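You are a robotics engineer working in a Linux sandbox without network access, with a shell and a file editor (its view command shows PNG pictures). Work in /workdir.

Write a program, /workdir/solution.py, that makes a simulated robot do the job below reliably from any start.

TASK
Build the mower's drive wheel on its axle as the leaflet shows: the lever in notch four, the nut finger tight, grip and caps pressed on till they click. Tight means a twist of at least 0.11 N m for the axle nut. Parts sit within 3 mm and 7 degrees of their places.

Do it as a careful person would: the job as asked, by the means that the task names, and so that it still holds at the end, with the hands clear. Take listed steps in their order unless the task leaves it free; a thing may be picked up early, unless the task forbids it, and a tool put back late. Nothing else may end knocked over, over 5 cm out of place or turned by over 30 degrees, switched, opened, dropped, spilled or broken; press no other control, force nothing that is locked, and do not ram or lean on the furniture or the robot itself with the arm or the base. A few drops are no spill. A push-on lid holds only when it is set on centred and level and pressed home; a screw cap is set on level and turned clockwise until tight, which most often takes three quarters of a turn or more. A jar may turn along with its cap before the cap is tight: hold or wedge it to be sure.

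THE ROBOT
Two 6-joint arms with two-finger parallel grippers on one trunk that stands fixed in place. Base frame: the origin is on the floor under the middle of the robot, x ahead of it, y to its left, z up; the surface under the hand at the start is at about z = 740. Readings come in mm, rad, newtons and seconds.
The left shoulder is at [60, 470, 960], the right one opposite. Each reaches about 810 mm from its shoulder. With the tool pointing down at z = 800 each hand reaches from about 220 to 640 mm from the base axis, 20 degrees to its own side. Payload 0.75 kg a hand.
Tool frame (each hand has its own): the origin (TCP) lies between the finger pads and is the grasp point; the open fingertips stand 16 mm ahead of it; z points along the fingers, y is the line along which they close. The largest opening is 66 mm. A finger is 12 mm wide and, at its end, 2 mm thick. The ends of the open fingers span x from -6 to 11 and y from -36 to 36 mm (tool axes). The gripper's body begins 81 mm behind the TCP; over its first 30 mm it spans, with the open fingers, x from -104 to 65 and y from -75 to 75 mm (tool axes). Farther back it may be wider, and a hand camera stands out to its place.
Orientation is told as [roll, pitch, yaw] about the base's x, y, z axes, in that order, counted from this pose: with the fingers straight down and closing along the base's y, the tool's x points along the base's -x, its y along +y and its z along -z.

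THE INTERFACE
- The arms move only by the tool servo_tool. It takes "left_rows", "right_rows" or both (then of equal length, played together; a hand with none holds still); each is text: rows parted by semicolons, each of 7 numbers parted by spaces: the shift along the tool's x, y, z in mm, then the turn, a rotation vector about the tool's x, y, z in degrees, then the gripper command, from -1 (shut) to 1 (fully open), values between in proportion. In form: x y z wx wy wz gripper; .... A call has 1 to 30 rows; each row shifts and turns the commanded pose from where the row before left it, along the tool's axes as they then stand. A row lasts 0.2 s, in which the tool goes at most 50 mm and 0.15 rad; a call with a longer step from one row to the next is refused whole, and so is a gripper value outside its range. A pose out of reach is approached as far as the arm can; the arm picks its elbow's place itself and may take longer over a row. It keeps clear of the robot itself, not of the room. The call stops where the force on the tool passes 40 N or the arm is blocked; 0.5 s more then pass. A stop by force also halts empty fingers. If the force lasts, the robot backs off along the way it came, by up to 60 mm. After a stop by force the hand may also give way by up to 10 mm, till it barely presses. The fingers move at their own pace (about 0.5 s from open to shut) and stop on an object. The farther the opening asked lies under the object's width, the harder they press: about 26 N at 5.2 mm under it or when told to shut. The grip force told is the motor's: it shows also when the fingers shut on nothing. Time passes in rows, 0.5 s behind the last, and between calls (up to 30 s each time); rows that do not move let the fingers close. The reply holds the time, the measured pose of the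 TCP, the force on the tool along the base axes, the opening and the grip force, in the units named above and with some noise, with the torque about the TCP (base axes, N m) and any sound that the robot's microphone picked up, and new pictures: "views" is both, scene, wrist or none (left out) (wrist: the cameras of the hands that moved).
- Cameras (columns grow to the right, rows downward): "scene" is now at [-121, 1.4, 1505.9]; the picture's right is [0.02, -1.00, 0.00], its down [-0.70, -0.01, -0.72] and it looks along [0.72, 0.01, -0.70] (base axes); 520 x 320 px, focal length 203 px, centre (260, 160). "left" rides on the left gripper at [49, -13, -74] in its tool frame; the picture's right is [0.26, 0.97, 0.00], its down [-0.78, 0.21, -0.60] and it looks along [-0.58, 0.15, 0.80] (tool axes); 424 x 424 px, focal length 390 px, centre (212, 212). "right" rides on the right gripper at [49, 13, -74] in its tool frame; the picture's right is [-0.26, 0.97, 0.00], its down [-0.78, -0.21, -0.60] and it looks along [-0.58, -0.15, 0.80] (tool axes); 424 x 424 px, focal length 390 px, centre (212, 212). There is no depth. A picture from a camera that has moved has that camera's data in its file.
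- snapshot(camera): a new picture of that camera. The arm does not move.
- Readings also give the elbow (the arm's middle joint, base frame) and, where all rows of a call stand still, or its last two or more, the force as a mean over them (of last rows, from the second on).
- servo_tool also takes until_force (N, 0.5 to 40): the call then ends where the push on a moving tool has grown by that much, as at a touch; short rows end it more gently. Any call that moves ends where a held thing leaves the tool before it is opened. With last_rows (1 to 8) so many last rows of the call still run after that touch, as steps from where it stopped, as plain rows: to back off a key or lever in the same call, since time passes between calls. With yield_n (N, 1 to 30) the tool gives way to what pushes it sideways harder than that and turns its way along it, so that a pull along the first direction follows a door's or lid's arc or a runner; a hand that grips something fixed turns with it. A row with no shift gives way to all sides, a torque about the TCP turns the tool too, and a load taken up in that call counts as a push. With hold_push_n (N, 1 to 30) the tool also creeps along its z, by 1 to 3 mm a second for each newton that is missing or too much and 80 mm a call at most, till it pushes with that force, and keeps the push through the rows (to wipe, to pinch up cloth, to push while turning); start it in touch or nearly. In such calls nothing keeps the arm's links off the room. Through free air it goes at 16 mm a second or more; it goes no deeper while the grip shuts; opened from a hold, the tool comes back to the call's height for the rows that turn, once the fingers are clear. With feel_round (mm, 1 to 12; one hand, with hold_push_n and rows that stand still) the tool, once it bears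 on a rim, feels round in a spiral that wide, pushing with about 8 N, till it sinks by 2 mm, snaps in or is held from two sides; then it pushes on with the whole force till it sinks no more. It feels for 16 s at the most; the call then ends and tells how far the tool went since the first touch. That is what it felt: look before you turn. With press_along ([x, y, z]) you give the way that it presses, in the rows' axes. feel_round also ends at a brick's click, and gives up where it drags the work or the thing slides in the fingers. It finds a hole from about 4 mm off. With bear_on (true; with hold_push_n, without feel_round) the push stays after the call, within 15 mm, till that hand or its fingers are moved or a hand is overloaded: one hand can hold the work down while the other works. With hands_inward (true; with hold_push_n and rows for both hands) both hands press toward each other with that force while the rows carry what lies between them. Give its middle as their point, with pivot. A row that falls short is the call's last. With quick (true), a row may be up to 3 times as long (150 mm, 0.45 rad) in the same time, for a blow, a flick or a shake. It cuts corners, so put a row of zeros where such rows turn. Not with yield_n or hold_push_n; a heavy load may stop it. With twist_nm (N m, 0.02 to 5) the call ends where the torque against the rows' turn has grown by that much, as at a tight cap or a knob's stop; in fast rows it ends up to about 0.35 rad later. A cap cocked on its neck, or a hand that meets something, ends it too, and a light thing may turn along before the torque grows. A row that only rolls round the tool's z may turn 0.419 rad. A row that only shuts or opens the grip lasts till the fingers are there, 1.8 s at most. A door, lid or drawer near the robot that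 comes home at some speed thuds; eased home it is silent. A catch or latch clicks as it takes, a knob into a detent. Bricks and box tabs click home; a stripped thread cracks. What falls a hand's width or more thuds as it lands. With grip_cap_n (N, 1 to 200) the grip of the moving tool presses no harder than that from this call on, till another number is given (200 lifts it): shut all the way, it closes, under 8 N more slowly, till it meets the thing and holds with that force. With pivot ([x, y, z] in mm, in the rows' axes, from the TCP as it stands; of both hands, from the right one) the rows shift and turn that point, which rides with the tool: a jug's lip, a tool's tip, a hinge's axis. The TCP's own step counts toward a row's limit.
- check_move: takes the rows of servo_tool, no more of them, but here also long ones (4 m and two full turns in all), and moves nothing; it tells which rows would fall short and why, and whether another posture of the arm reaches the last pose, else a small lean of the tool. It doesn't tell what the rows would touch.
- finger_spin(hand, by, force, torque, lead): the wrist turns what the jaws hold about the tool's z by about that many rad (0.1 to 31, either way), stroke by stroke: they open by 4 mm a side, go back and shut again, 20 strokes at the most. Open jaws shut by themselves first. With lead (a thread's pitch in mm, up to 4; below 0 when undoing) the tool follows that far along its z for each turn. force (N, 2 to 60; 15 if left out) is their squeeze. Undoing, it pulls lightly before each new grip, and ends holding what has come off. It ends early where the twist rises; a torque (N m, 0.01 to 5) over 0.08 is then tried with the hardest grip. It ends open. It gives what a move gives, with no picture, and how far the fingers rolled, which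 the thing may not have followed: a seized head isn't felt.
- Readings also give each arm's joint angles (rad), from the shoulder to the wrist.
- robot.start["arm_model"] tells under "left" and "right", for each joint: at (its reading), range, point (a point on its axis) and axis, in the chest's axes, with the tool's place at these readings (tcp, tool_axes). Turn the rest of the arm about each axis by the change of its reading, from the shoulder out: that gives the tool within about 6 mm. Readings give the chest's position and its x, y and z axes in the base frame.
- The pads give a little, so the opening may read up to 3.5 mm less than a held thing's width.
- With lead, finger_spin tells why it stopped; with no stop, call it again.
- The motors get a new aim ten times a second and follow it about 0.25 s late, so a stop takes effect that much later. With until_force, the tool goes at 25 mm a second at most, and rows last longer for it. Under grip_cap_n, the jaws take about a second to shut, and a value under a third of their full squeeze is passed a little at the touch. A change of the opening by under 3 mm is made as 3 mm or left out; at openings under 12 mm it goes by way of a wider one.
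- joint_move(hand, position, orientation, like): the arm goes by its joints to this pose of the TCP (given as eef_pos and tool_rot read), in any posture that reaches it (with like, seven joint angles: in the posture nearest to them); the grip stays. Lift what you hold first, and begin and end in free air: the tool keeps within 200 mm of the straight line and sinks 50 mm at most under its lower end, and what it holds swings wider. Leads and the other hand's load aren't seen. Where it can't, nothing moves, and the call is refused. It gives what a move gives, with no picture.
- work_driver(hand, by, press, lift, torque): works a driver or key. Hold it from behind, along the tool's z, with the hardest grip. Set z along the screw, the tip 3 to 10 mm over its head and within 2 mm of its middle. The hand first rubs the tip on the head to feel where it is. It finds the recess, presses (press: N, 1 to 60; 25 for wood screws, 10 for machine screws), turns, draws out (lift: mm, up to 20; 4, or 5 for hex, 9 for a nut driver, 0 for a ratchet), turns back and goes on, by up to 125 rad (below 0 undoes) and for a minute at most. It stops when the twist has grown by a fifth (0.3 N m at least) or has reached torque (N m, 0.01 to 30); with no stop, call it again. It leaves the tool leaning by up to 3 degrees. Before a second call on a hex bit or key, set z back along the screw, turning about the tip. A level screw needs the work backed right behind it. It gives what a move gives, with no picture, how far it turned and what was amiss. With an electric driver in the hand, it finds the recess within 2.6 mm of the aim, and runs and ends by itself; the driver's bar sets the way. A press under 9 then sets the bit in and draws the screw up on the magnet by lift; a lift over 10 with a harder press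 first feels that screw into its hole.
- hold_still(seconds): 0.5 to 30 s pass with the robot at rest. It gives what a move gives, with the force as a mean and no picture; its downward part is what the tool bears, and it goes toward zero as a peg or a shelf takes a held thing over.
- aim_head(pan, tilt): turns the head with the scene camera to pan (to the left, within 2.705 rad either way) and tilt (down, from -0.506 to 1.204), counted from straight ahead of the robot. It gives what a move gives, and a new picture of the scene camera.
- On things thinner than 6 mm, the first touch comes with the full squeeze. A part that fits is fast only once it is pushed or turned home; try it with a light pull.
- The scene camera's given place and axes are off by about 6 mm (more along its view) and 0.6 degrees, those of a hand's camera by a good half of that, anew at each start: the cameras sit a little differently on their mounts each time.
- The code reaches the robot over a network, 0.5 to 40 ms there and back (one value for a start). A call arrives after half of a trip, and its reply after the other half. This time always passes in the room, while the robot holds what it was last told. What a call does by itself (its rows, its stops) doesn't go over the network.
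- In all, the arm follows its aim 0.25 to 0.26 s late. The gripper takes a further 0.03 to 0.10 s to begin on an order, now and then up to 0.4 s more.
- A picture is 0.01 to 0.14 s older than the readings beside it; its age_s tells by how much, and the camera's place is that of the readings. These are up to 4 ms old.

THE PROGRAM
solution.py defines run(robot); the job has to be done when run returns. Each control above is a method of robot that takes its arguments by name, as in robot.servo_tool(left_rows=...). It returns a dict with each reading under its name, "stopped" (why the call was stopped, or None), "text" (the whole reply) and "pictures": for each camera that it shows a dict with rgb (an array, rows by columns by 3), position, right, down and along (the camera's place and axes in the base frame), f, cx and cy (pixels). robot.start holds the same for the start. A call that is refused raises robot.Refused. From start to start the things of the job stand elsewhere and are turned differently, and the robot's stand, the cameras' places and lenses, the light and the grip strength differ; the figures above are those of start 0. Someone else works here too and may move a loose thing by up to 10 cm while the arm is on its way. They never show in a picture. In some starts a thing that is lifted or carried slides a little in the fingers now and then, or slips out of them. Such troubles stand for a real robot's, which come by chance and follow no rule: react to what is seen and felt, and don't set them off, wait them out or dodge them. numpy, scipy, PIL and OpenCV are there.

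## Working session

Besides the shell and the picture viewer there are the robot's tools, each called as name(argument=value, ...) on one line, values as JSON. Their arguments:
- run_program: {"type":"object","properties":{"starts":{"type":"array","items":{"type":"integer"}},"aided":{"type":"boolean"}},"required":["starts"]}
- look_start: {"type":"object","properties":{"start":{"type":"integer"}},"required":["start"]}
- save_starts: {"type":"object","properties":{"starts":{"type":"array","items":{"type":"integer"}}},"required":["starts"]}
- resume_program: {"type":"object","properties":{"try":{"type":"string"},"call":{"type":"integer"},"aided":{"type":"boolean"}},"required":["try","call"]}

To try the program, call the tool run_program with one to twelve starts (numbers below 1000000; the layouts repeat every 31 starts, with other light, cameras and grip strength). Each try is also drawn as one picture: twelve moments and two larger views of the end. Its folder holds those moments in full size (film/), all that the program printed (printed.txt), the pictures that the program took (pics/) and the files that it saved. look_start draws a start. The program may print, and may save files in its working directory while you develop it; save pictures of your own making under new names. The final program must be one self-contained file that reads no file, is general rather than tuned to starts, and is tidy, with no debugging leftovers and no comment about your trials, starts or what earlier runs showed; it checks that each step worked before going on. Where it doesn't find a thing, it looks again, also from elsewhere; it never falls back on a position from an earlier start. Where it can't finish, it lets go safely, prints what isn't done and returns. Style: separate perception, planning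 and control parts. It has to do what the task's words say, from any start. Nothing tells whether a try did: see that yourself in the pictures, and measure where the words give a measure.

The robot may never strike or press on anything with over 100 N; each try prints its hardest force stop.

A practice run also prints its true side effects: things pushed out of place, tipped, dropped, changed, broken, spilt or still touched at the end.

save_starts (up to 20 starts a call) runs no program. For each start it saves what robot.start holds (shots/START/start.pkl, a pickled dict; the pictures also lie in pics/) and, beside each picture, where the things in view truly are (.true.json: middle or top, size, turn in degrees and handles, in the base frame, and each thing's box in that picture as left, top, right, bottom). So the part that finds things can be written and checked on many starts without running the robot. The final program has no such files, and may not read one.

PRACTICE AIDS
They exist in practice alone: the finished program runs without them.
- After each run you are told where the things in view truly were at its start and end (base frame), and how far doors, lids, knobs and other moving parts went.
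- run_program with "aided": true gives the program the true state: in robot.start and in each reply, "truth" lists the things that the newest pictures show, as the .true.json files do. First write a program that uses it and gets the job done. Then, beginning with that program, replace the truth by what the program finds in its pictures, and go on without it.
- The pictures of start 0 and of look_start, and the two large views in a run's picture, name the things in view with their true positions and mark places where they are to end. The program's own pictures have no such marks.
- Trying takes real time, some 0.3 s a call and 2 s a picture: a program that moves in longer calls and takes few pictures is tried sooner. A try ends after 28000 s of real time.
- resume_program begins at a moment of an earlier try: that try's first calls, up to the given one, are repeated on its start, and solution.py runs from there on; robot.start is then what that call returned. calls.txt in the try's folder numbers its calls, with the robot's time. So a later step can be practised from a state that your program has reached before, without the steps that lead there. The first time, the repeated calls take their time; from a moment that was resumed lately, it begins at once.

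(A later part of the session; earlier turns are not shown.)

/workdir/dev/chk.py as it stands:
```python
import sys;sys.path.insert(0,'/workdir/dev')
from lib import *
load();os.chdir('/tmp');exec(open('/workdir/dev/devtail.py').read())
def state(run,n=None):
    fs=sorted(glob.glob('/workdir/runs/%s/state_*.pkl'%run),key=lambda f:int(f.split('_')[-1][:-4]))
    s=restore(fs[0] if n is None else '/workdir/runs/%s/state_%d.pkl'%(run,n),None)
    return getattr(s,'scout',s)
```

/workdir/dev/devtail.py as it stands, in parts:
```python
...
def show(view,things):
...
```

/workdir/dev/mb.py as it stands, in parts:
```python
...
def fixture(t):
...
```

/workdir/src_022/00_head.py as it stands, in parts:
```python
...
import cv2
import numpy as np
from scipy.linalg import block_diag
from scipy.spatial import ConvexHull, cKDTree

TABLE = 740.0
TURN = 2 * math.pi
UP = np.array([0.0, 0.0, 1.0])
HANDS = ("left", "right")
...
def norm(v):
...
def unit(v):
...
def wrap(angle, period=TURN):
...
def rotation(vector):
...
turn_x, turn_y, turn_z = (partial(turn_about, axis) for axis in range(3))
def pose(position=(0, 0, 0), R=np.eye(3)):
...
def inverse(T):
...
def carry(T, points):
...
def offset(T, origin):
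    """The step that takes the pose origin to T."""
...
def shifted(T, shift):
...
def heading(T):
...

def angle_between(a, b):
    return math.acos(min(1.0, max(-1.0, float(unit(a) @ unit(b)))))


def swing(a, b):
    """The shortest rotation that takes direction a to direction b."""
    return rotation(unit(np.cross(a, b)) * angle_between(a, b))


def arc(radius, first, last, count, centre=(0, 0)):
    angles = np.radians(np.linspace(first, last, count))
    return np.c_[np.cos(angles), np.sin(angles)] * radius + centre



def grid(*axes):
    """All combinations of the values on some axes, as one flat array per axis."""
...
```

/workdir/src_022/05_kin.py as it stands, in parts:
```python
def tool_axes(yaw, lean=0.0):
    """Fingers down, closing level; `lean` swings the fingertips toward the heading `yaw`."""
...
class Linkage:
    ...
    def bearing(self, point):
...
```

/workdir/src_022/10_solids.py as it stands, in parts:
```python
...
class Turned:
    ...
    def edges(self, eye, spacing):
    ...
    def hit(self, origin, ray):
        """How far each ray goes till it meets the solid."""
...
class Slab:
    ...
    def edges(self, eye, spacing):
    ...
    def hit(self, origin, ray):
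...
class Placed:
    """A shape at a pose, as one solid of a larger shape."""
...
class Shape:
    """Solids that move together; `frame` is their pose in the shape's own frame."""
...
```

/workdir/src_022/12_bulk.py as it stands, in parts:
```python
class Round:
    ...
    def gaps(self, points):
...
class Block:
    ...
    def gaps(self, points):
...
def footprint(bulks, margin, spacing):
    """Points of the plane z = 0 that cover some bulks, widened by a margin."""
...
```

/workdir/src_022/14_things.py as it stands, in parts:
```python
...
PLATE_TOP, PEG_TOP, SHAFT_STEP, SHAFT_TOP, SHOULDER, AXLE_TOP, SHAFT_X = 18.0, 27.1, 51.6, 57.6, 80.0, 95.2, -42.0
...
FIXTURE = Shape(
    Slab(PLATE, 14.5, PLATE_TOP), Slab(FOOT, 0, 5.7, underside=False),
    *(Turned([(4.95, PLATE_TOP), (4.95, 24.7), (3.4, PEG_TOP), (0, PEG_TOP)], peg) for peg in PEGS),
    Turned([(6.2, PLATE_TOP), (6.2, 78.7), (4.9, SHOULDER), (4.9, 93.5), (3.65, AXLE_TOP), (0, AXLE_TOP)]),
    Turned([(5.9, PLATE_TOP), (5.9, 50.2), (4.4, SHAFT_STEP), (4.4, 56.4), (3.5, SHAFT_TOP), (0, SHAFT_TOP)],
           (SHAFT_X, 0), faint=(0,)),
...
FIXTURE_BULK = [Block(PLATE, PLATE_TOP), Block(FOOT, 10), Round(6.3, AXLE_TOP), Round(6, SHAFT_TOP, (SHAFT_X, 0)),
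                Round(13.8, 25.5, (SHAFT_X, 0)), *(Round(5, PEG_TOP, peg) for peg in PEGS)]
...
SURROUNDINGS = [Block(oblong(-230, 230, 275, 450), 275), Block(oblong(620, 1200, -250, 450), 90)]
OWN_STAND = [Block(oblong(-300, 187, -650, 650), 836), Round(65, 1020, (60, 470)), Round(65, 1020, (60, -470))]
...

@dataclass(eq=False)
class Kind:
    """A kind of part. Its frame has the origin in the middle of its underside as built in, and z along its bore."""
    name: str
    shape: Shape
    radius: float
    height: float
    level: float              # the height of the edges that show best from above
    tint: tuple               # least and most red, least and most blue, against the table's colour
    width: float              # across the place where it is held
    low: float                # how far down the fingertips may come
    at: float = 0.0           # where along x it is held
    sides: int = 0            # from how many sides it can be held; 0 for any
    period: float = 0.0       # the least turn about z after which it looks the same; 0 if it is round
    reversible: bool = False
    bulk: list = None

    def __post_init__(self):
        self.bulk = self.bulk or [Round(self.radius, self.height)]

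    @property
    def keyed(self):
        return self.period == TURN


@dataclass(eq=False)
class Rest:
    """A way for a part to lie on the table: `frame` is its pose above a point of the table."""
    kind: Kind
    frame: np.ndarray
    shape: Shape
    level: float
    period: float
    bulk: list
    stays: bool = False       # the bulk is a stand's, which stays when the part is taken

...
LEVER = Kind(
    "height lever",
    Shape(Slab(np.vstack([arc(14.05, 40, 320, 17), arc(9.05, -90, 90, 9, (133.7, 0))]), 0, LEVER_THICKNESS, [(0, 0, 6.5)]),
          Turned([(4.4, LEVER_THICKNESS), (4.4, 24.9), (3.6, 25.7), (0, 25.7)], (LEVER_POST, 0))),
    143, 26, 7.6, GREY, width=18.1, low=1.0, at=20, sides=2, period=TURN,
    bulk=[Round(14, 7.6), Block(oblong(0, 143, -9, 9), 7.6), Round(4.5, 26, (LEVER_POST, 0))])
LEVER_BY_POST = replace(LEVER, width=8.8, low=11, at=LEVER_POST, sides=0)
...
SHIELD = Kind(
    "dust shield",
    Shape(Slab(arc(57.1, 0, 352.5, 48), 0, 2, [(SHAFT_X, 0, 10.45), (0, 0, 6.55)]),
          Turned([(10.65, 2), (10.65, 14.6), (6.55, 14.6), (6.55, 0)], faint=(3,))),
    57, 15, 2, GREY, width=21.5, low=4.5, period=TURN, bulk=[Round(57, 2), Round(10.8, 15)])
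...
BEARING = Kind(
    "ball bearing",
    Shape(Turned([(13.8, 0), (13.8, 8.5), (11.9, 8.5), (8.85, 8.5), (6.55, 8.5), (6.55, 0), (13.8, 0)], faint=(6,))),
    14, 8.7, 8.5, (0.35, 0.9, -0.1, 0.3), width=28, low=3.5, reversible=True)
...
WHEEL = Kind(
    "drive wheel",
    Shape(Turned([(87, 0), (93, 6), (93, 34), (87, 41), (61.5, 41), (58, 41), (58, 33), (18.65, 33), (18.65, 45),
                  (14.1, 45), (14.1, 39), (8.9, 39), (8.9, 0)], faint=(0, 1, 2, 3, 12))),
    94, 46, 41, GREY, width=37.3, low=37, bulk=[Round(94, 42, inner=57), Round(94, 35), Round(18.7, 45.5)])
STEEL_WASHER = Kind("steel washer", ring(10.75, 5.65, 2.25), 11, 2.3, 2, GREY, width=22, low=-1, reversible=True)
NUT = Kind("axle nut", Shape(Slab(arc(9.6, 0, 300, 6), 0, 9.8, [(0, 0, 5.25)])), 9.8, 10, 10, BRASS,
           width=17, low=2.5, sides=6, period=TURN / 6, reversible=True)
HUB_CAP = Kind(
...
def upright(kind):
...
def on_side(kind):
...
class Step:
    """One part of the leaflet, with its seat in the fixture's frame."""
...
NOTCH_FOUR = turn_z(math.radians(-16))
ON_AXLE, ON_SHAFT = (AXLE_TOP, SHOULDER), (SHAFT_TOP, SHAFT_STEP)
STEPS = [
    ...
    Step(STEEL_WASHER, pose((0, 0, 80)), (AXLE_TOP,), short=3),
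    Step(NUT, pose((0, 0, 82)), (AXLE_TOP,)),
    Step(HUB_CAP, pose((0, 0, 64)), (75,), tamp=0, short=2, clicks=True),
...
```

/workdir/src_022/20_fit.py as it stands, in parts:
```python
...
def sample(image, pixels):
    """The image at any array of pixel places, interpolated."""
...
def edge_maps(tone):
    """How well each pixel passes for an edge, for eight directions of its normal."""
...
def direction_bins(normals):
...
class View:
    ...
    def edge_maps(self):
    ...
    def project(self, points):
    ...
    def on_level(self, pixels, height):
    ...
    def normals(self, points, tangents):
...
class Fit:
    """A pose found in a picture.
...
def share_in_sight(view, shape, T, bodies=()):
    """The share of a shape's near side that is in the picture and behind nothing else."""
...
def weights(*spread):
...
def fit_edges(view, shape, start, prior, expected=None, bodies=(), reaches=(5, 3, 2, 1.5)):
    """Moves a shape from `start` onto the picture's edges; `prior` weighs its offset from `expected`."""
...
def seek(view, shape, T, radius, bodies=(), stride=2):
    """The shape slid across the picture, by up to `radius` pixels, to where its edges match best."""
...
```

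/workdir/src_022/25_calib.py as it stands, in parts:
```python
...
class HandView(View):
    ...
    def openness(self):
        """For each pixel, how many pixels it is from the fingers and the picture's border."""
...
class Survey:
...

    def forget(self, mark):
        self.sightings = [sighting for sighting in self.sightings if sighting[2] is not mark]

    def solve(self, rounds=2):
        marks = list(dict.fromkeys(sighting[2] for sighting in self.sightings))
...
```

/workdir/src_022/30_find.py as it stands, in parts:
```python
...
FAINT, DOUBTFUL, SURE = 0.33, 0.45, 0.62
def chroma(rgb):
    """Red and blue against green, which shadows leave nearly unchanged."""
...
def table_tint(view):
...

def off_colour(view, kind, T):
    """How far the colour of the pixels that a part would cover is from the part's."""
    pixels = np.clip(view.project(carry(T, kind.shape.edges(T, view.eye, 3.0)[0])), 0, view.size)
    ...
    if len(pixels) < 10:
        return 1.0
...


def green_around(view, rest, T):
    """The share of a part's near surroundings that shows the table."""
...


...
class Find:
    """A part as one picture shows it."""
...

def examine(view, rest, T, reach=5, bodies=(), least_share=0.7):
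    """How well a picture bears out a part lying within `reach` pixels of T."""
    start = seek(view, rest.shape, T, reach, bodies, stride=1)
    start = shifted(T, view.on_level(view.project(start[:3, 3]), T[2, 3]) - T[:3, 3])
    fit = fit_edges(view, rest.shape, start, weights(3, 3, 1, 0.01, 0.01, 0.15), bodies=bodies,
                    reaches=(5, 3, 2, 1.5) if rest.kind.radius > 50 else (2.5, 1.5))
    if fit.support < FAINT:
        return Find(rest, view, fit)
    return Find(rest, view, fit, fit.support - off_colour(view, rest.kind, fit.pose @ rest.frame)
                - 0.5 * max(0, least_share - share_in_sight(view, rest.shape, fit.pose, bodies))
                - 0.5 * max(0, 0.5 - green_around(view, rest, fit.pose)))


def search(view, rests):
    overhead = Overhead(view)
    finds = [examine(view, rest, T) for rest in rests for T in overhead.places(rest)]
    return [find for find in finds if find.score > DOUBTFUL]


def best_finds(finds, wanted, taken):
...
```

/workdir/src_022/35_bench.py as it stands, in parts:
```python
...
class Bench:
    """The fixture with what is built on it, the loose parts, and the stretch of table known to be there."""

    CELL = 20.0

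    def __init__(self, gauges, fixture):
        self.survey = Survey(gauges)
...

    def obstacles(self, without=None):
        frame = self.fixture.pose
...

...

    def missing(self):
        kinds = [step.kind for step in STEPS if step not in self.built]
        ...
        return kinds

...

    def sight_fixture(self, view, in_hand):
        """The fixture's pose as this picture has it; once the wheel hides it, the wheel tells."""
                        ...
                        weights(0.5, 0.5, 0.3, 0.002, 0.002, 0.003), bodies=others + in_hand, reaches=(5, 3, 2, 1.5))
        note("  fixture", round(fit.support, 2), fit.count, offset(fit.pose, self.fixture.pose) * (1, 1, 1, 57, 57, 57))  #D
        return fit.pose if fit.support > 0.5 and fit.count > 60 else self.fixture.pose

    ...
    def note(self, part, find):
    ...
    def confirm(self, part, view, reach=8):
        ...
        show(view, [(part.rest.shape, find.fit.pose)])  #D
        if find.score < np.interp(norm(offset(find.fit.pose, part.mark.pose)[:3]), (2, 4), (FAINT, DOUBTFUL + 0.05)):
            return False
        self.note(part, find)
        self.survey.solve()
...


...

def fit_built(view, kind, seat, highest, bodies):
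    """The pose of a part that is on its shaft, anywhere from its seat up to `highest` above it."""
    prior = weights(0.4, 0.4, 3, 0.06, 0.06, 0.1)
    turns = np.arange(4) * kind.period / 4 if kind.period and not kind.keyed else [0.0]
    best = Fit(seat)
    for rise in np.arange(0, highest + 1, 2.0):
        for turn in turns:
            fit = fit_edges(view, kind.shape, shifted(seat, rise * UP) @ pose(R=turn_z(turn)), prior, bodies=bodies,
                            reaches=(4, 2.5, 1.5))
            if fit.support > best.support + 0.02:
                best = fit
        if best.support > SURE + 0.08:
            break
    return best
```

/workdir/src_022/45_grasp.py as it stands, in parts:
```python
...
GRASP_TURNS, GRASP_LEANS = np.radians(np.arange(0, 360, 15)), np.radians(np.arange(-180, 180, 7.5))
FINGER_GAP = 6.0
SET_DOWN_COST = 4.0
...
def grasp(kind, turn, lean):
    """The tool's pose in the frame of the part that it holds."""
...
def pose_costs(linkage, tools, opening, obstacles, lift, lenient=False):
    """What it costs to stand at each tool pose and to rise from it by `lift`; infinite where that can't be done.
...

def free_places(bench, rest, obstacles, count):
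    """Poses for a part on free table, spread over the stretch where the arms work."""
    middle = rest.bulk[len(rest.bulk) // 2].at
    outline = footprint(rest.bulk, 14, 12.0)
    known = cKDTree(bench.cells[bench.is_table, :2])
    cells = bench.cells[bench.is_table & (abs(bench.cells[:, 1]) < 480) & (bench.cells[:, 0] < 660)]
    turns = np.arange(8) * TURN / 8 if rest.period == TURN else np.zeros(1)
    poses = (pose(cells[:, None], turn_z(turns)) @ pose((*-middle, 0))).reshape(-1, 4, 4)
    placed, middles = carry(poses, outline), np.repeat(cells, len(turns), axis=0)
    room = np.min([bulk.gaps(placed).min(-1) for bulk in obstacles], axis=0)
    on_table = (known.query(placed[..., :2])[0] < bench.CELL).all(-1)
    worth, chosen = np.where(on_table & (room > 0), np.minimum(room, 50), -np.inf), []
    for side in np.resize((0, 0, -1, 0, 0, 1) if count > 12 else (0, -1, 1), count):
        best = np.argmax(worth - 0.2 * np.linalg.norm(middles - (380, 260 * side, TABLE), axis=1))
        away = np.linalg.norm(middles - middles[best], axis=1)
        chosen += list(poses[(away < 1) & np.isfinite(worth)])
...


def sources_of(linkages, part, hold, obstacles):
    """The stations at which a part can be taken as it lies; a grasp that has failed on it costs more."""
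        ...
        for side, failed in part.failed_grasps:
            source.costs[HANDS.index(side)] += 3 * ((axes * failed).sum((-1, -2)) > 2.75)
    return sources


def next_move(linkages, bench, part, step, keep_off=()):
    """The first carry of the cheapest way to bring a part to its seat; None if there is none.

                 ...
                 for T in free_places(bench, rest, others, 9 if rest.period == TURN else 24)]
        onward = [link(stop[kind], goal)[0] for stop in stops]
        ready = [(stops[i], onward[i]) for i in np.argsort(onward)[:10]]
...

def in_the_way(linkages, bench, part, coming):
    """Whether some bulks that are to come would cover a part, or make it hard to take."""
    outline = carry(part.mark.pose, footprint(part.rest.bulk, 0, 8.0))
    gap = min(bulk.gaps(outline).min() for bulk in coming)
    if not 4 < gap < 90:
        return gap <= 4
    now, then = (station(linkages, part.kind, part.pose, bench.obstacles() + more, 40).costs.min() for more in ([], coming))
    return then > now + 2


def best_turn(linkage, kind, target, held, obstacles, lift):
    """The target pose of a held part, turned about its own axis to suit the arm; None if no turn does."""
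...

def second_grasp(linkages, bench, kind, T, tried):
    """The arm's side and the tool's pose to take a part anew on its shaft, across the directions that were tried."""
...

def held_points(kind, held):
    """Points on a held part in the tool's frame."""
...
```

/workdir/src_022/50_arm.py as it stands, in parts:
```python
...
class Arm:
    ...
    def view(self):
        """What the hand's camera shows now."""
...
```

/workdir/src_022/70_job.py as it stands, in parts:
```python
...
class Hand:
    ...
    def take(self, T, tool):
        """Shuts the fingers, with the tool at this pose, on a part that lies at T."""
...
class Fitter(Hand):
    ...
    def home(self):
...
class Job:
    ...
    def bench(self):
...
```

```bash
cd /workdir && ls runs | tr '\n' ' ' | cut -c1-2500; echo; ./nut 022_start7 | grep -v "held\|again\|sweep" | tail -22 | cut -c1-150; python3 dev/map.py 022_start3:434 022_start20:386
```

```text
002_start1 003_start0 004_start0 006_start3 006_start6 007_start17 007_start3 008_start17 008_start3 009_start17 009_start3 010_start2 010_start7 011_start0 011_start3 012_start0 012_start3 013_start3 014_start0 014_start3 014_start5 014_start7 015_start3 016_start3 017_start0 017_start1 017_start10 017_start17 017_start2 017_start20 017_start4 017_start5 017_start6 017_start7 017_start8 017_start9 018_start0 018_start3 018_start6 018_start9 019_start0 019_start3 019_start6 019_start9 020_start0 020_start3 020_start6 020_start9 021_start6 022_start0 022_start1 022_start10 022_start17 022_start20 022_start3 022_start5 022_start6 022_start7 022_start9 

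 861 stroke 27 -33 [-0.01, -0.34, 0.09] 85.7 [ -0.2 -0.1 3.3 -0.2 -0.2 -32.7] [-3.6 1.6 0.6] 16.1 1595.7  => 86.0 0 -18.0
 869 stroke 27 -33 [0.0, -0.31, 0.08] 85.5 [ -0.1 -0.5 3.1 -0.3 -0.1 -32.7] [-3.4 2.4 1.4] 16.2 1605.4  => 86.0 0 -77.0
 877 stroke 27 -33 [-0.05, -0.23, 0.06] 85.3 [ -0.2 -0.5 3. -0.5 -0.1 -32.6] [-3.9 1.4 2.5] 16.1 1615.2  => 86.0 0 -138.0
 885 stroke 27 -33 [0.01, -0.31, 0.04] 84.9 [ -0.3 -0.4 2.5 -0.5 -0.1 -32.9] [-4.8 2. 2.7] 16.1 1624.7  => 85.0 0 163.0
 894 stroke 27 -33 [0.0, -0.2, 0.1] 84.8 [ -0.2 -0.1 2.4 -0.1 -0.3 -32.5] [-2.4 0.5 1.7] 16.1 1635.6  => 85.0 0 103.0
 903 stroke 27 -33 [-0.08, -0.26, 0.05] 84.5 [ -0.3 -0.2 2.2 -0.2 -0.2 -32.7] [-3.1 0.3 2.4] 16.1 1646.5  => 85.0 0 43.0
 911 stroke 27 -33 [0.01, -0.19, 0.01] 84.2 [ -0.1 -0.2 1.8 -0.1 -0.1 -32.9] [-5.7 4.3 3.8] 16.1 1656.2  => 85.0 0 -17.0
 920 stroke 27 -33 [-0.02, -0.29, 0.03] 84.1 [ -0.5 -0.1 1.7 -0.1 -0.1 -32.7] [-5.4 2.9 2.5] 16.1 1667.1  => 84.0 0 -77.0
 928 stroke 27 -33 [0.02, -0.21, 0.07] 83.8 [ -0.3 -0.1 1.5 -0.3 -0.1 -32.7] [-5.3 3.4 4.9] 16.1 1676.8  => 84.0 0 -137.0
 937 stroke 26 -33 [-0.12, -0.17, 0.06] 83.2 [ -0.3 -0.2 0.9 -0. 0.1 -32.7] [-4.7 3.3 1.9] 16.1 1687.5  => 84.0 0 163.0
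 945 stroke 28 -33 [-0.01, -0.2, 0.11] 83.3 [ -0.3 -0. 1. -0.1 -0. -32.6] [-3.6 0.7 1.9] 16.1 1697.3  => 84.0 0 103.0
 954 stroke 27 -33 [-0.14, -0.21, 0.06] 83.4 [ -0.4 0.2 1.1 -0.3 -0.2 -32.5] [-2.3 1.9 2.4] 16.1 1708.1  => 83.0 0 43.0
 962 stroke 27 -33 [0.0, -0.25, 0.05] 82.8 [ -0.4 -0. 0.4 0.1 0.2 -33. ] [-6.2 4.6 4. ] 16.1 1717.9  => 83.0 0 -17.0
 971 stroke 27 -33 [0.05, -0.16, 0.05] 82.5 [ -0.2 -0.2 0.2 -0.2 0.1 -32.9] [-5.5 3.4 4.4] 16.1 1729.0  => 83.0 0 -77.0
 980 stroke 27 -33 [-0.05, -0.17, 0.26] 82.3 [ -0.4 -0.1 -0.1 -0.6 0.2 -32. ] [-4.3 2.1 1.8] 16.1 1740.6  => 83.0 0 -135.0
 989 STOP the torque grew by the amount asked
 990 stroke 28 -33 [-0.02, -0.14, 0.02] 82.4 [-1. 0.1 0. -0.1 0.8 26.3] [-5.2 6.6 -5.3] 16.2 1750.3  => 83.0 0 -135.0
1000 stroke 27 -33 [0.02, 0.0, -0.03] 90.4 [ 5. -6. 8. -1.3 -0.9 -14.4] [-2.8 2.6 -0.8] 0.0 1760.9  => 83.0 0 -135.0
1009 STOP the torque grew by the amount asked
1010 stroke 45 -33 [-0.09, -0.13, 0.04] 84.0 [-0.8 -0. 1.6 -0.4 0.7 23.6] [-2.7 3.7 -7.7] 16.2 1771.9  => 83.0 0 -135.0
1015 built axle nut 0.79 122 [ 0.2 -0.1 0.6 0.4 0.4 14.1]
1015 TRUTH [500.0, -15.0, 828.0] yaw -135.0 tilt 0 z 83.0
```

View /workdir/v/b.png

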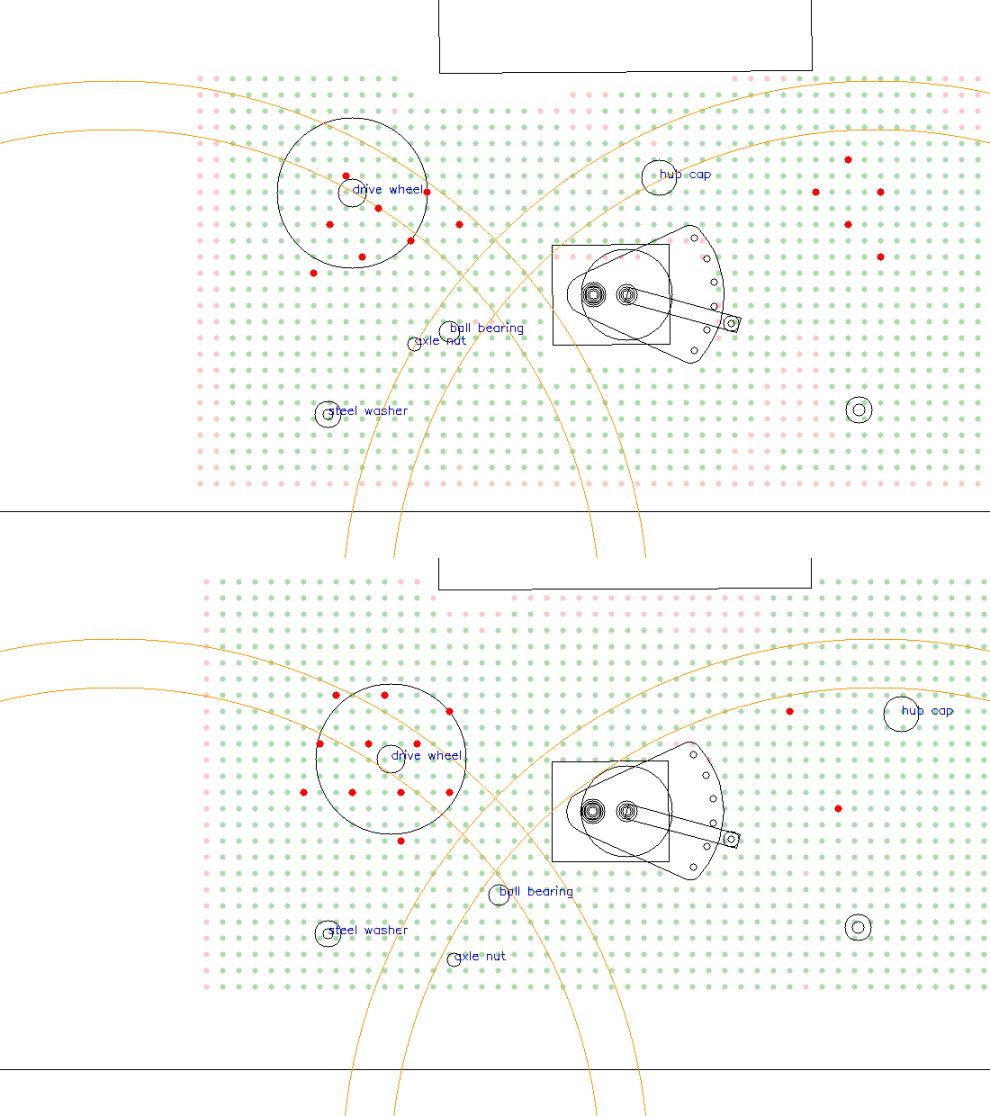

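```bash
cd /workdir && cat > /tmp/ed1.py <<'EOF'
import re
def sub(path, old, new, count=1):
    s = open(path).read()
    assert s.count(old) >= 1, (path, old[:70])
    assert count != 1 or s.count(old) == 1, ('many', path, old[:70])
    open(path, 'w').write(s.replace(old, new))
def between(path, start, end, new):
    s = open(path).read()
    i = s.index(start); j = s.index(end, i + 1) if end else len(s)
    open(path, 'w').write(s[:i] + new + s[j:])
EOF
cp /tmp/ed1.py dev/ed.py
cat > /tmp/e.py <<'EOF'
exec(open('/workdir/dev/ed.py').read())
sub('src/00_head.py', "+ centre\n\n\n\ndef grid", "+ centre\n\n\ndef grid")
sub('src/00_head.py', "import numpy as np\n", "import numpy as np\nfrom numpy.lib.stride_tricks import sliding_window_view\n")
sub('src/00_head.py', '''def angle_between(a, b):''', '''def levelled(T):
    return pose(T[:3, 3], turn_z(heading(T)))


def angle_between(a, b):''')
sub('src/00_head.py', '''def swing(a, b):''', '''def tilt_of(T):
    return angle_between(T[:3, 2], UP)


def swing(a, b):''')
sub('src/14_things.py', "width=17, low=2.5, sides=6", "width=17, low=1.5, sides=6")
sub('src/14_things.py', "Step(NUT, pose((0, 0, 82)), (AXLE_TOP,)),", "Step(NUT, pose((0, 0, 82.4)), (AXLE_TOP,), short=10),")
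sub('src/14_things.py', "ON_AXLE, ON_SHAFT =", "THREAD_PITCH, FLAT = 1.5, TURN / 6\nON_AXLE, ON_SHAFT =")
sub('src/25_calib.py', '''    def forget(self, mark):
        self.sightings = [sighting for sighting in self.sightings if sighting[2] is not mark]

''', '')

# ---- finding
between('src/30_find.py', 'def off_colour(', 'def green_around', '''def covered_colours(view, kind, T, bodies=()):
    """The colours of some of the pixels that a part would cover."""
    pixels = np.clip(view.project(carry(T, kind.shape.edges(T, view.eye, 3.0)[0])), 0, view.size)
    pixels = np.transpose(grid(*np.linspace(pixels.min(0), pixels.max(0), 24).T))
    rays = view.rays(pixels)
    depth = kind.shape.hit(T, view.eye, rays)
    shown = np.isfinite(depth) & (sample(view.openness, pixels) > 2)
    for shape, place in bodies:
        shown &= shape.hit(place, view.eye, rays) > depth - 1
    return sample(view.rgb, pixels)[shown]


def off_colour(view, kind, T):
    """How far the colour of the pixels that a part would cover is from the part's."""
    colours = covered_colours(view, kind, T)
    if len(colours) < 10:
        return 1.0
    tint = chroma(colours.mean(0)) - table_tint(view)
    least, most = np.reshape(kind.tint, (2, 2)).T
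    return norm(tint - np.clip(tint, least, most))


def seal_evidence(view, kind, T, bodies):
    """Rings on one axle have much the same edges; but a bearing shows its red seal, and the steel washer hides it."""
    colours = covered_colours(view, kind, T, bodies) if kind in (BEARING, STEEL_WASHER) else []
    if len(colours) < 10:
        return 0.0
    red = np.mean(chroma(colours)[:, 0] - table_tint(view)[0] > 0.7)
    return np.interp(red, (0.03, 0.18), (-0.3, 0)) if kind is BEARING else np.interp(red, (0.08, 0.24), (0.2, -0.15))


def turned_to_hole(view, T):
    """The shield at T, turned to where the picture shows its outer hole; None if that doesn't show."""
    angles, turns = np.radians(np.arange(0, 360, 15)), np.radians(np.arange(0, 360, 1.5))
    outward = np.c_[np.cos(angles), np.sin(angles), 0 * angles]
    poses = T @ pose(R=turn_z(turns))
    points = carry(poses, 10.45 * outward + (SHAFT_X, 0, 2)).reshape(-1, 3)
    tangents = (np.cross(UP, outward) @ np.swapaxes(poses[:, :3, :3], 1, 2)).reshape(-1, 3)
    pixels = view.project(points)
    u, v = np.clip(pixels, 0, view.size - 1).astype(int).T
    match = view.edge_maps[direction_bins(view.normals(points, tangents)), v, u] * (view.openness[v, u] > 2)
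    match = match.reshape(len(turns), -1).mean(1)
    best = np.argmax(match)
    rival = match[abs(wrap(turns - turns[best])) > 0.3].max()
    note("    hole", round(match[best], 2), round(rival, 2), round(57.3 * wrap(turns[best])))  #D
    return poses[best] if match[best] > max(0.2, 1.6 * rival) else None


''')
between('src/30_find.py', 'def examine(', 'def search(', '''def examine(view, rest, T, reach=5, bodies=(), least_share=0.7):
    """How well a picture bears out a part lying within `reach` pixels of T."""
    start = seek(view, rest.shape, T, reach, bodies, stride=1)
    start = shifted(T, view.on_level(view.project(start[:3, 3]), T[2, 3]) - T[:3, 3])
    refine = partial(fit_edges, view, rest.shape, prior=weights(3, 3, 1, 0.01, 0.01, 0.15), bodies=bodies,
                     reaches=(5, 3, 2, 1.5) if rest.kind.radius > 50 else (2.5, 1.5))
    fit = refine(start)
    if fit.support < FAINT:
        return Find(rest, view, fit)
    turned = turned_to_hole(view, fit.pose) if rest.kind is SHIELD else fit.pose
    if rest.kind is SHIELD and turned is not None:
        fit = refine(turned)
    score = (fit.support - off_colour(view, rest.kind, fit.pose @ rest.frame)
             - 0.5 * max(0, least_share - share_in_sight(view, rest.shape, fit.pose, bodies))
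             - 0.5 * max(0, 0.5 - green_around(view, rest, fit.pose)))
    return Find(rest, view, fit, score if turned is not None else min(score, DOUBTFUL + 0.06))


''')

# ---- bench
sub('src/35_bench.py', '''    """The fixture with what is built on it, the loose parts, and the stretch of table known to be there."""
''', '''    """The fixture with what is built on it, the loose parts, and the stretch of table known to be there.

    `built` holds, for each step whose part is on its shaft, that part's pose in the fixture's frame.
    """
''')
between('src/35_bench.py', '    def obstacles(', '    def missing(', '''    def obstacles(self, *without):
        """The room that everything takes, but for some parts or steps."""
        frame = self.fixture.pose
        bulks = OWN_STAND + [bulk.placed(frame) for bulk in FIXTURE_BULK + SURROUNDINGS]
        bulks += [bulk.placed(frame @ T) for step, T in self.built.items() if step not in without
                  for bulk in step.kind.bulk]
        return bulks + [bulk for part in self.parts + self.stands if part not in without for bulk in part.bulk]

    def assembly(self, *without):
        """The built parts as bodies that may hide something."""
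        return [(step.kind.shape, self.fixture.pose @ T) for step, T in self.built.items() if step not in without]

    def bodies(self, without=None):
        return [(FIXTURE, self.fixture.pose), *self.assembly(without),
                *((part.rest.shape, part.mark.pose) for part in self.parts if part is not without
                  and part.kind.height > 30)]

''')
between('src/35_bench.py', '    def sight_fixture(', '        note("  fixture"', '''    def sight_fixture(self, view, at_work, in_hand=()):
        """The fixture's pose as this picture has it; once the wheel is home and hides it, the wheel tells."""
        wheel = [step for step in self.built if step.kind is WHEEL and step is not at_work]
        shape = Shape(*FIXTURE.solids, *(Placed(WHEEL.shape, self.built[step]) for step in wheel))
        fit = fit_edges(view, shape, self.fixture.pose, weights(0.5, 0.5, 0.3, 0.002, 0.002, 0.003),
                        bodies=[*self.assembly(*wheel), *in_hand])
''')
sub('src/35_bench.py', '''        if find.score < np.interp(norm(offset(find.fit.pose, part.mark.pose)[:3]), (2, 4), (FAINT, DOUBTFUL + 0.05)):
            return False
''', '''        moved = offset(find.fit.pose, part.mark.pose)
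        if find.score < np.interp(norm(moved[:3]), (2, 4), (FAINT, DOUBTFUL + 0.05)):
            return False
        if part.kind.keyed and abs(moved[5]) > 0.2:
            return False
''')
between('src/35_bench.py', 'def fit_built(', None, '''def fit_built(view, kind, seat, highest, bodies):
    """The pose of a part that is on its shaft, anywhere from its seat up to `highest` above it, level or cocked."""
    turns = np.arange(4) * kind.period / 4 if kind.period and not kind.keyed else [0.0]
    rises, best = np.arange(0, highest + 1, 2.0), Fit(seat)
    level = [[shifted(seat, rise * UP) @ pose(R=turn_z(turn)) for turn in turns] for rise in rises]
    middle = pose(kind.height * UP * (0.9 if kind is WHEEL else 0.5))
    tilts = [middle @ pose(R=rotation((*axis, 0))) @ inverse(middle)
             for axis in arc(0.11 if kind.radius > 50 else 0.25, 0, 315, 8)]
    cocked = [[shifted(seat, rise * UP) @ tilt for tilt in tilts] for rise in rises[1::2]]
    for groups, spread, lead in ((level, 0.4, 0.02), (cocked, 1.2, 0.06)):
        prior = weights(spread, spread, 3, 0.06, 0.06, 0.1)
        for starts in groups:
            if best.support > SURE + (0.08 if groups is level else 0):
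                break
            for start in starts:
                fit = fit_edges(view, kind.shape, start, prior, bodies=bodies, reaches=(4, 2.5, 1.5))
                if fit.support > best.support + lead:
                    best = fit
    return best


def fit_nut(view, T, bodies):
    """The pose of the nut, level on its thread at about T and turned any way."""
    fits = [fit_edges(view, NUT.shape, T @ pose(R=turn_z(turn)), weights(0.5, 0.5, 0.8, 0.003, 0.003, 0.2),
                      bodies=bodies) for turn in (0, FLAT / 3, -FLAT / 3)]
    return max(fits, key=lambda fit: fit.support)
''')

# ---- grasps
between('src/45_grasp.py', '@dataclass(eq=False)\nclass Station', '@dataclass\nclass Move', '''@dataclass(eq=False)
class Station:
    """A pose of a part. For each arm and grasp: the cost of holding it there, and that of taking it up from there."""
    hold: Kind
    pose: np.ndarray
    holding: np.ndarray
    taking: np.ndarray
    rest: Rest = None


def held_out(linkage, tools):
    """How far from the shoulder the weight of the hand and its load hangs."""
    return np.linalg.norm((tools[..., :3, 3] - 80 * tools[..., :3, 2] - linkage.shoulder)[..., :2], axis=-1)


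def station(linkages, hold, T, obstacles, lift, rest=None):
    """The wheel is so heavy that an arm which is stretched far can still lower it, but no longer lift it."""
    turn, lean = np.meshgrid(GRASP_TURNS, GRASP_LEANS, indexing="ij")
    tools = shifted(T @ grasp(hold, turn, lean), max(0, 0.3 - hold.low) * UP * (T[2, 3] < TABLE + 1))
    costs = np.array([pose_costs(linkage, tools, hold.width + 2 * FINGER_GAP, obstacles, lift) for linkage in linkages])
    out = np.array([held_out(linkage, tools) for linkage in linkages]) * (hold is WHEEL)
    taking = costs + np.interp(out, (555, 585, 600, 650), (0, 1, 5, 60))
    if hold.sides:
        taking[:, abs(wrap(GRASP_TURNS, TURN / hold.sides)) > 0.01] = np.inf
    return Station(hold, T, costs + np.interp(out, (570, 610, 680), (0, 1, 10)), taking, rest)


def link(source, target):
    """The cost of the best single carry between two stations, with its arm and grasp."""
    total = source.taking + (target.holding if source.hold.keyed else target.holding.min(1, keepdims=True))
    best = np.unravel_index(np.argmin(total), total.shape)
    return total[best], best


''')
between('src/45_grasp.py', 'def free_places(', '    for side in np.resize', '''def free_places(bench, rest, obstacles, count):
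    """Poses for a part on free table, spread over the stretch where the arms work. A wide one may overhang a little."""
    middle = rest.bulk[len(rest.bulk) // 2].at
    outline = footprint(rest.bulk, 14, 12.0)
    borne = np.linalg.norm(outline[:, :2] - middle, axis=1) < 75
    known = cKDTree(bench.cells[bench.is_table, :2])
    cells = bench.cells[bench.is_table & (abs(bench.cells[:, 1]) < 480) & (bench.cells[:, 0] < 660)]
    turns = np.arange(8) * TURN / 8 if rest.period == TURN else np.zeros(1)
    poses = (pose(cells[:, None], turn_z(turns)) @ pose((*-middle, 0))).reshape(-1, 4, 4)
    placed, middles = carry(poses, outline), np.repeat(cells, len(turns), axis=0)
    room = np.min([bulk.gaps(placed).min(-1) for bulk in obstacles], axis=0)
    on_table = (known.query(placed[:, borne, :2])[0] < bench.CELL).all(-1)
    for_fingers = max(10, 64 - rest.bulk[0].radius)
    worth, chosen = np.where(on_table & (room > 0), np.minimum(room, for_fingers), -np.inf), []
''')
sub('src/45_grasp.py', "source.costs[HANDS.index(side)] +=", "source.taking[HANDS.index(side)] +=")
between('src/45_grasp.py', 'def next_move(', '        onward = [', '''def gap_to(part, bulks):
    outline = carry(part.mark.pose, footprint(part.rest.bulk, 0, 8.0))
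    return min(bulk.gaps(outline).min() for bulk in bulks)


def next_move(linkages, bench, part, step, keep_off=()):
    """The first carry of the cheapest way to bring a part to its seat; None if there is none.

    With `keep_off`, the way leads by a place on the table that is clear of those bulks.
    The wheel needs so much room that its way may lead by a place from which other parts have to be cleared.
    """
    kind = part.kind
    movable = [other for other in bench.parts if kind is WHEEL and other is not part and not other.rest.stays]
    others = bench.obstacles(part, *movable) + (part.bulk if part.rest.stays else []) + list(keep_off)

    def stop_at(hold, rest, T):
        own = [bulk.placed(T) for bulk in rest.bulk]
        stop = station(linkages, hold, T @ rest.frame, others + own, 40, rest)
        stop.holding += 1.5 * sum(gap_to(other, own) < 20 for other in movable)
        return stop

    seat = shifted(bench.fixture.pose @ bench.seat(step), step.short * UP)
    goal = station(linkages, kind, seat, others + [bulk.placed(seat) for bulk in kind.bulk], step.depth - step.short + 16)
    holds = [kind] + [LEVER_BY_POST] * (kind is LEVER)
    sources = [source for hold in holds for source in sources_of(linkages, part, hold, bench.obstacles())]
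    ways = [(*link(source, goal), source, goal) for source in sources if source.hold is kind and not keep_off]
    if all(way[0] > SET_DOWN_COST + 2 for way in ways):
        stops = [{hold: stop_at(hold, rest, T) for hold in holds}
                 for rest in [upright(kind)] + [on_side(kind)] * part.lying
                 for T in free_places(bench, rest, others, 9 if rest.period == TURN else 24)]
''')
between('src/45_grasp.py', 'def in_the_way(', 'def best_turn', '''def in_the_way(linkages, bench, part, coming):
    """Whether some bulks that are to come would cover a part, or make it hard to take."""
    gap = gap_to(part, coming)
    if not 8 < gap < 90:
        return gap <= 8
    now, then = (station(linkages, part.kind, part.pose, bench.obstacles() + more, 40).taking.min()
                 for more in ([], coming))
    return then > now + 2


''')
between('src/45_grasp.py', 'def second_grasp(', 'def held_points', '''def second_grasp(linkages, bench, step, tried):
    """The arm's side and the tool's pose to take a part anew on its shaft, across the directions that were tried."""
    T = levelled(bench.fixture.pose @ bench.built[step])
    costs = station(linkages, step.kind, T, bench.obstacles(), 30).taking
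    for closing in tried:
        costs = costs + 2.5 * ((T[:3, :3] @ turn_z(GRASP_TURNS))[..., 1] @ closing)[:, None] ** 2
    arm, turn, lean = np.unravel_index(np.argmin(costs), costs.shape)
    if np.isinf(costs[arm, turn, lean]):
        return None
    return HANDS[arm], T @ grasp(step.kind, GRASP_TURNS[turn], GRASP_LEANS[lean])


def tamping_pose(linkages, bench, step, busy):
    """The arm's side, the tool's axes and the point of its fingertips with which to press a part home.

    Upright fingers keep a part level. One that is cocked is righted by a finger on its high side.
    """
    T = bench.fixture.pose @ bench.built[step]
    top = carry(bench.fixture.pose @ bench.seat(step), (step.kind.height + 3) * UP)
    turn, lean = grid(GRASP_TURNS, np.radians(np.r_[-50:-10:5, -10:10:2.5, 10:51:5]))
    tips = np.c_[3.15 + 4.2 * np.clip(np.sin(lean) / 0.15, -1, 1), 0 * lean, 16.3 + 0 * lean]
    tools = pose(top, tool_axes(turn, lean)) @ pose(-tips)
    wish = (8 if step.tamp else 3) * abs(lean) + 0.5 * (abs(lean) > 0.01)
    if step.tamp:
        across = np.cross(unit(T[:3, 2] * (1, 1, 0)), UP)
        wish += np.interp(tilt_of(T), (0.03, 0.1), (0, 6)) * (tools[:, :3, 1] @ across) ** 2
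    for lenient in (False, True):
        costs = np.array([pose_costs(linkage, tools, step.kind.width + 8 if step.tamp else 0, bench.obstacles(step),
                                     step.depth + 10, lenient) + wish + 0.8 * (side != busy)
                          for side, linkage in zip(HANDS, linkages)])
        arm, best = np.unravel_index(np.argmin(costs), costs.shape)
        if np.isfinite(costs[arm, best]):
            return HANDS[arm], tools[best, :3, :3], tips[best]
    return None


@dataclass
class Sweep:
    """How an arm turns the nut: with the tool leaning so much, and heading anywhere from `first` down to `last`."""
    side: str
    lean: float
    first: float
    last: float
    OPENING = NUT.width + 11


def best_sweep(linkages, bench, step, tried):
    """The most upright and widest sweep that an arm can make round the nut, other than those that were tried."""
    seat, options = carry(bench.fixture.pose, step.seat[:3, 3]), []
    for side, linkage in zip(HANDS, linkages):
        turns = linkage.bearing(seat) + np.radians(np.arange(180, -181, -5))
        for lean in np.radians(np.arange(-45, 46, 5)):
            tools = pose(seat, turn_z(turns)) @ grasp(NUT, 0.0, lean)
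            costs = np.minimum(*(pose_costs(linkage, tools, Sweep.OPENING, bench.obstacles(), 25, lenient) + 4 * lenient
                                 for lenient in (False, True)))
            costs += 6 * abs(lean) + sum(3 for sweep in tried if sweep.side == side and abs(sweep.lean - lean) < 0.1)
            for count in (14, 26, 38):
                worst = sliding_window_view(costs, count).max(-1)
                start = np.argmin(worst)
                options.append((worst[start] + 54 / count, Sweep(side, lean, turns[start], turns[start + count - 1])))
    cost, sweep = min(options, key=lambda option: option[0])
    return sweep if np.isfinite(cost) else None


''')
EOF
python3 /tmp/e.py
```

```text
(no output)
```

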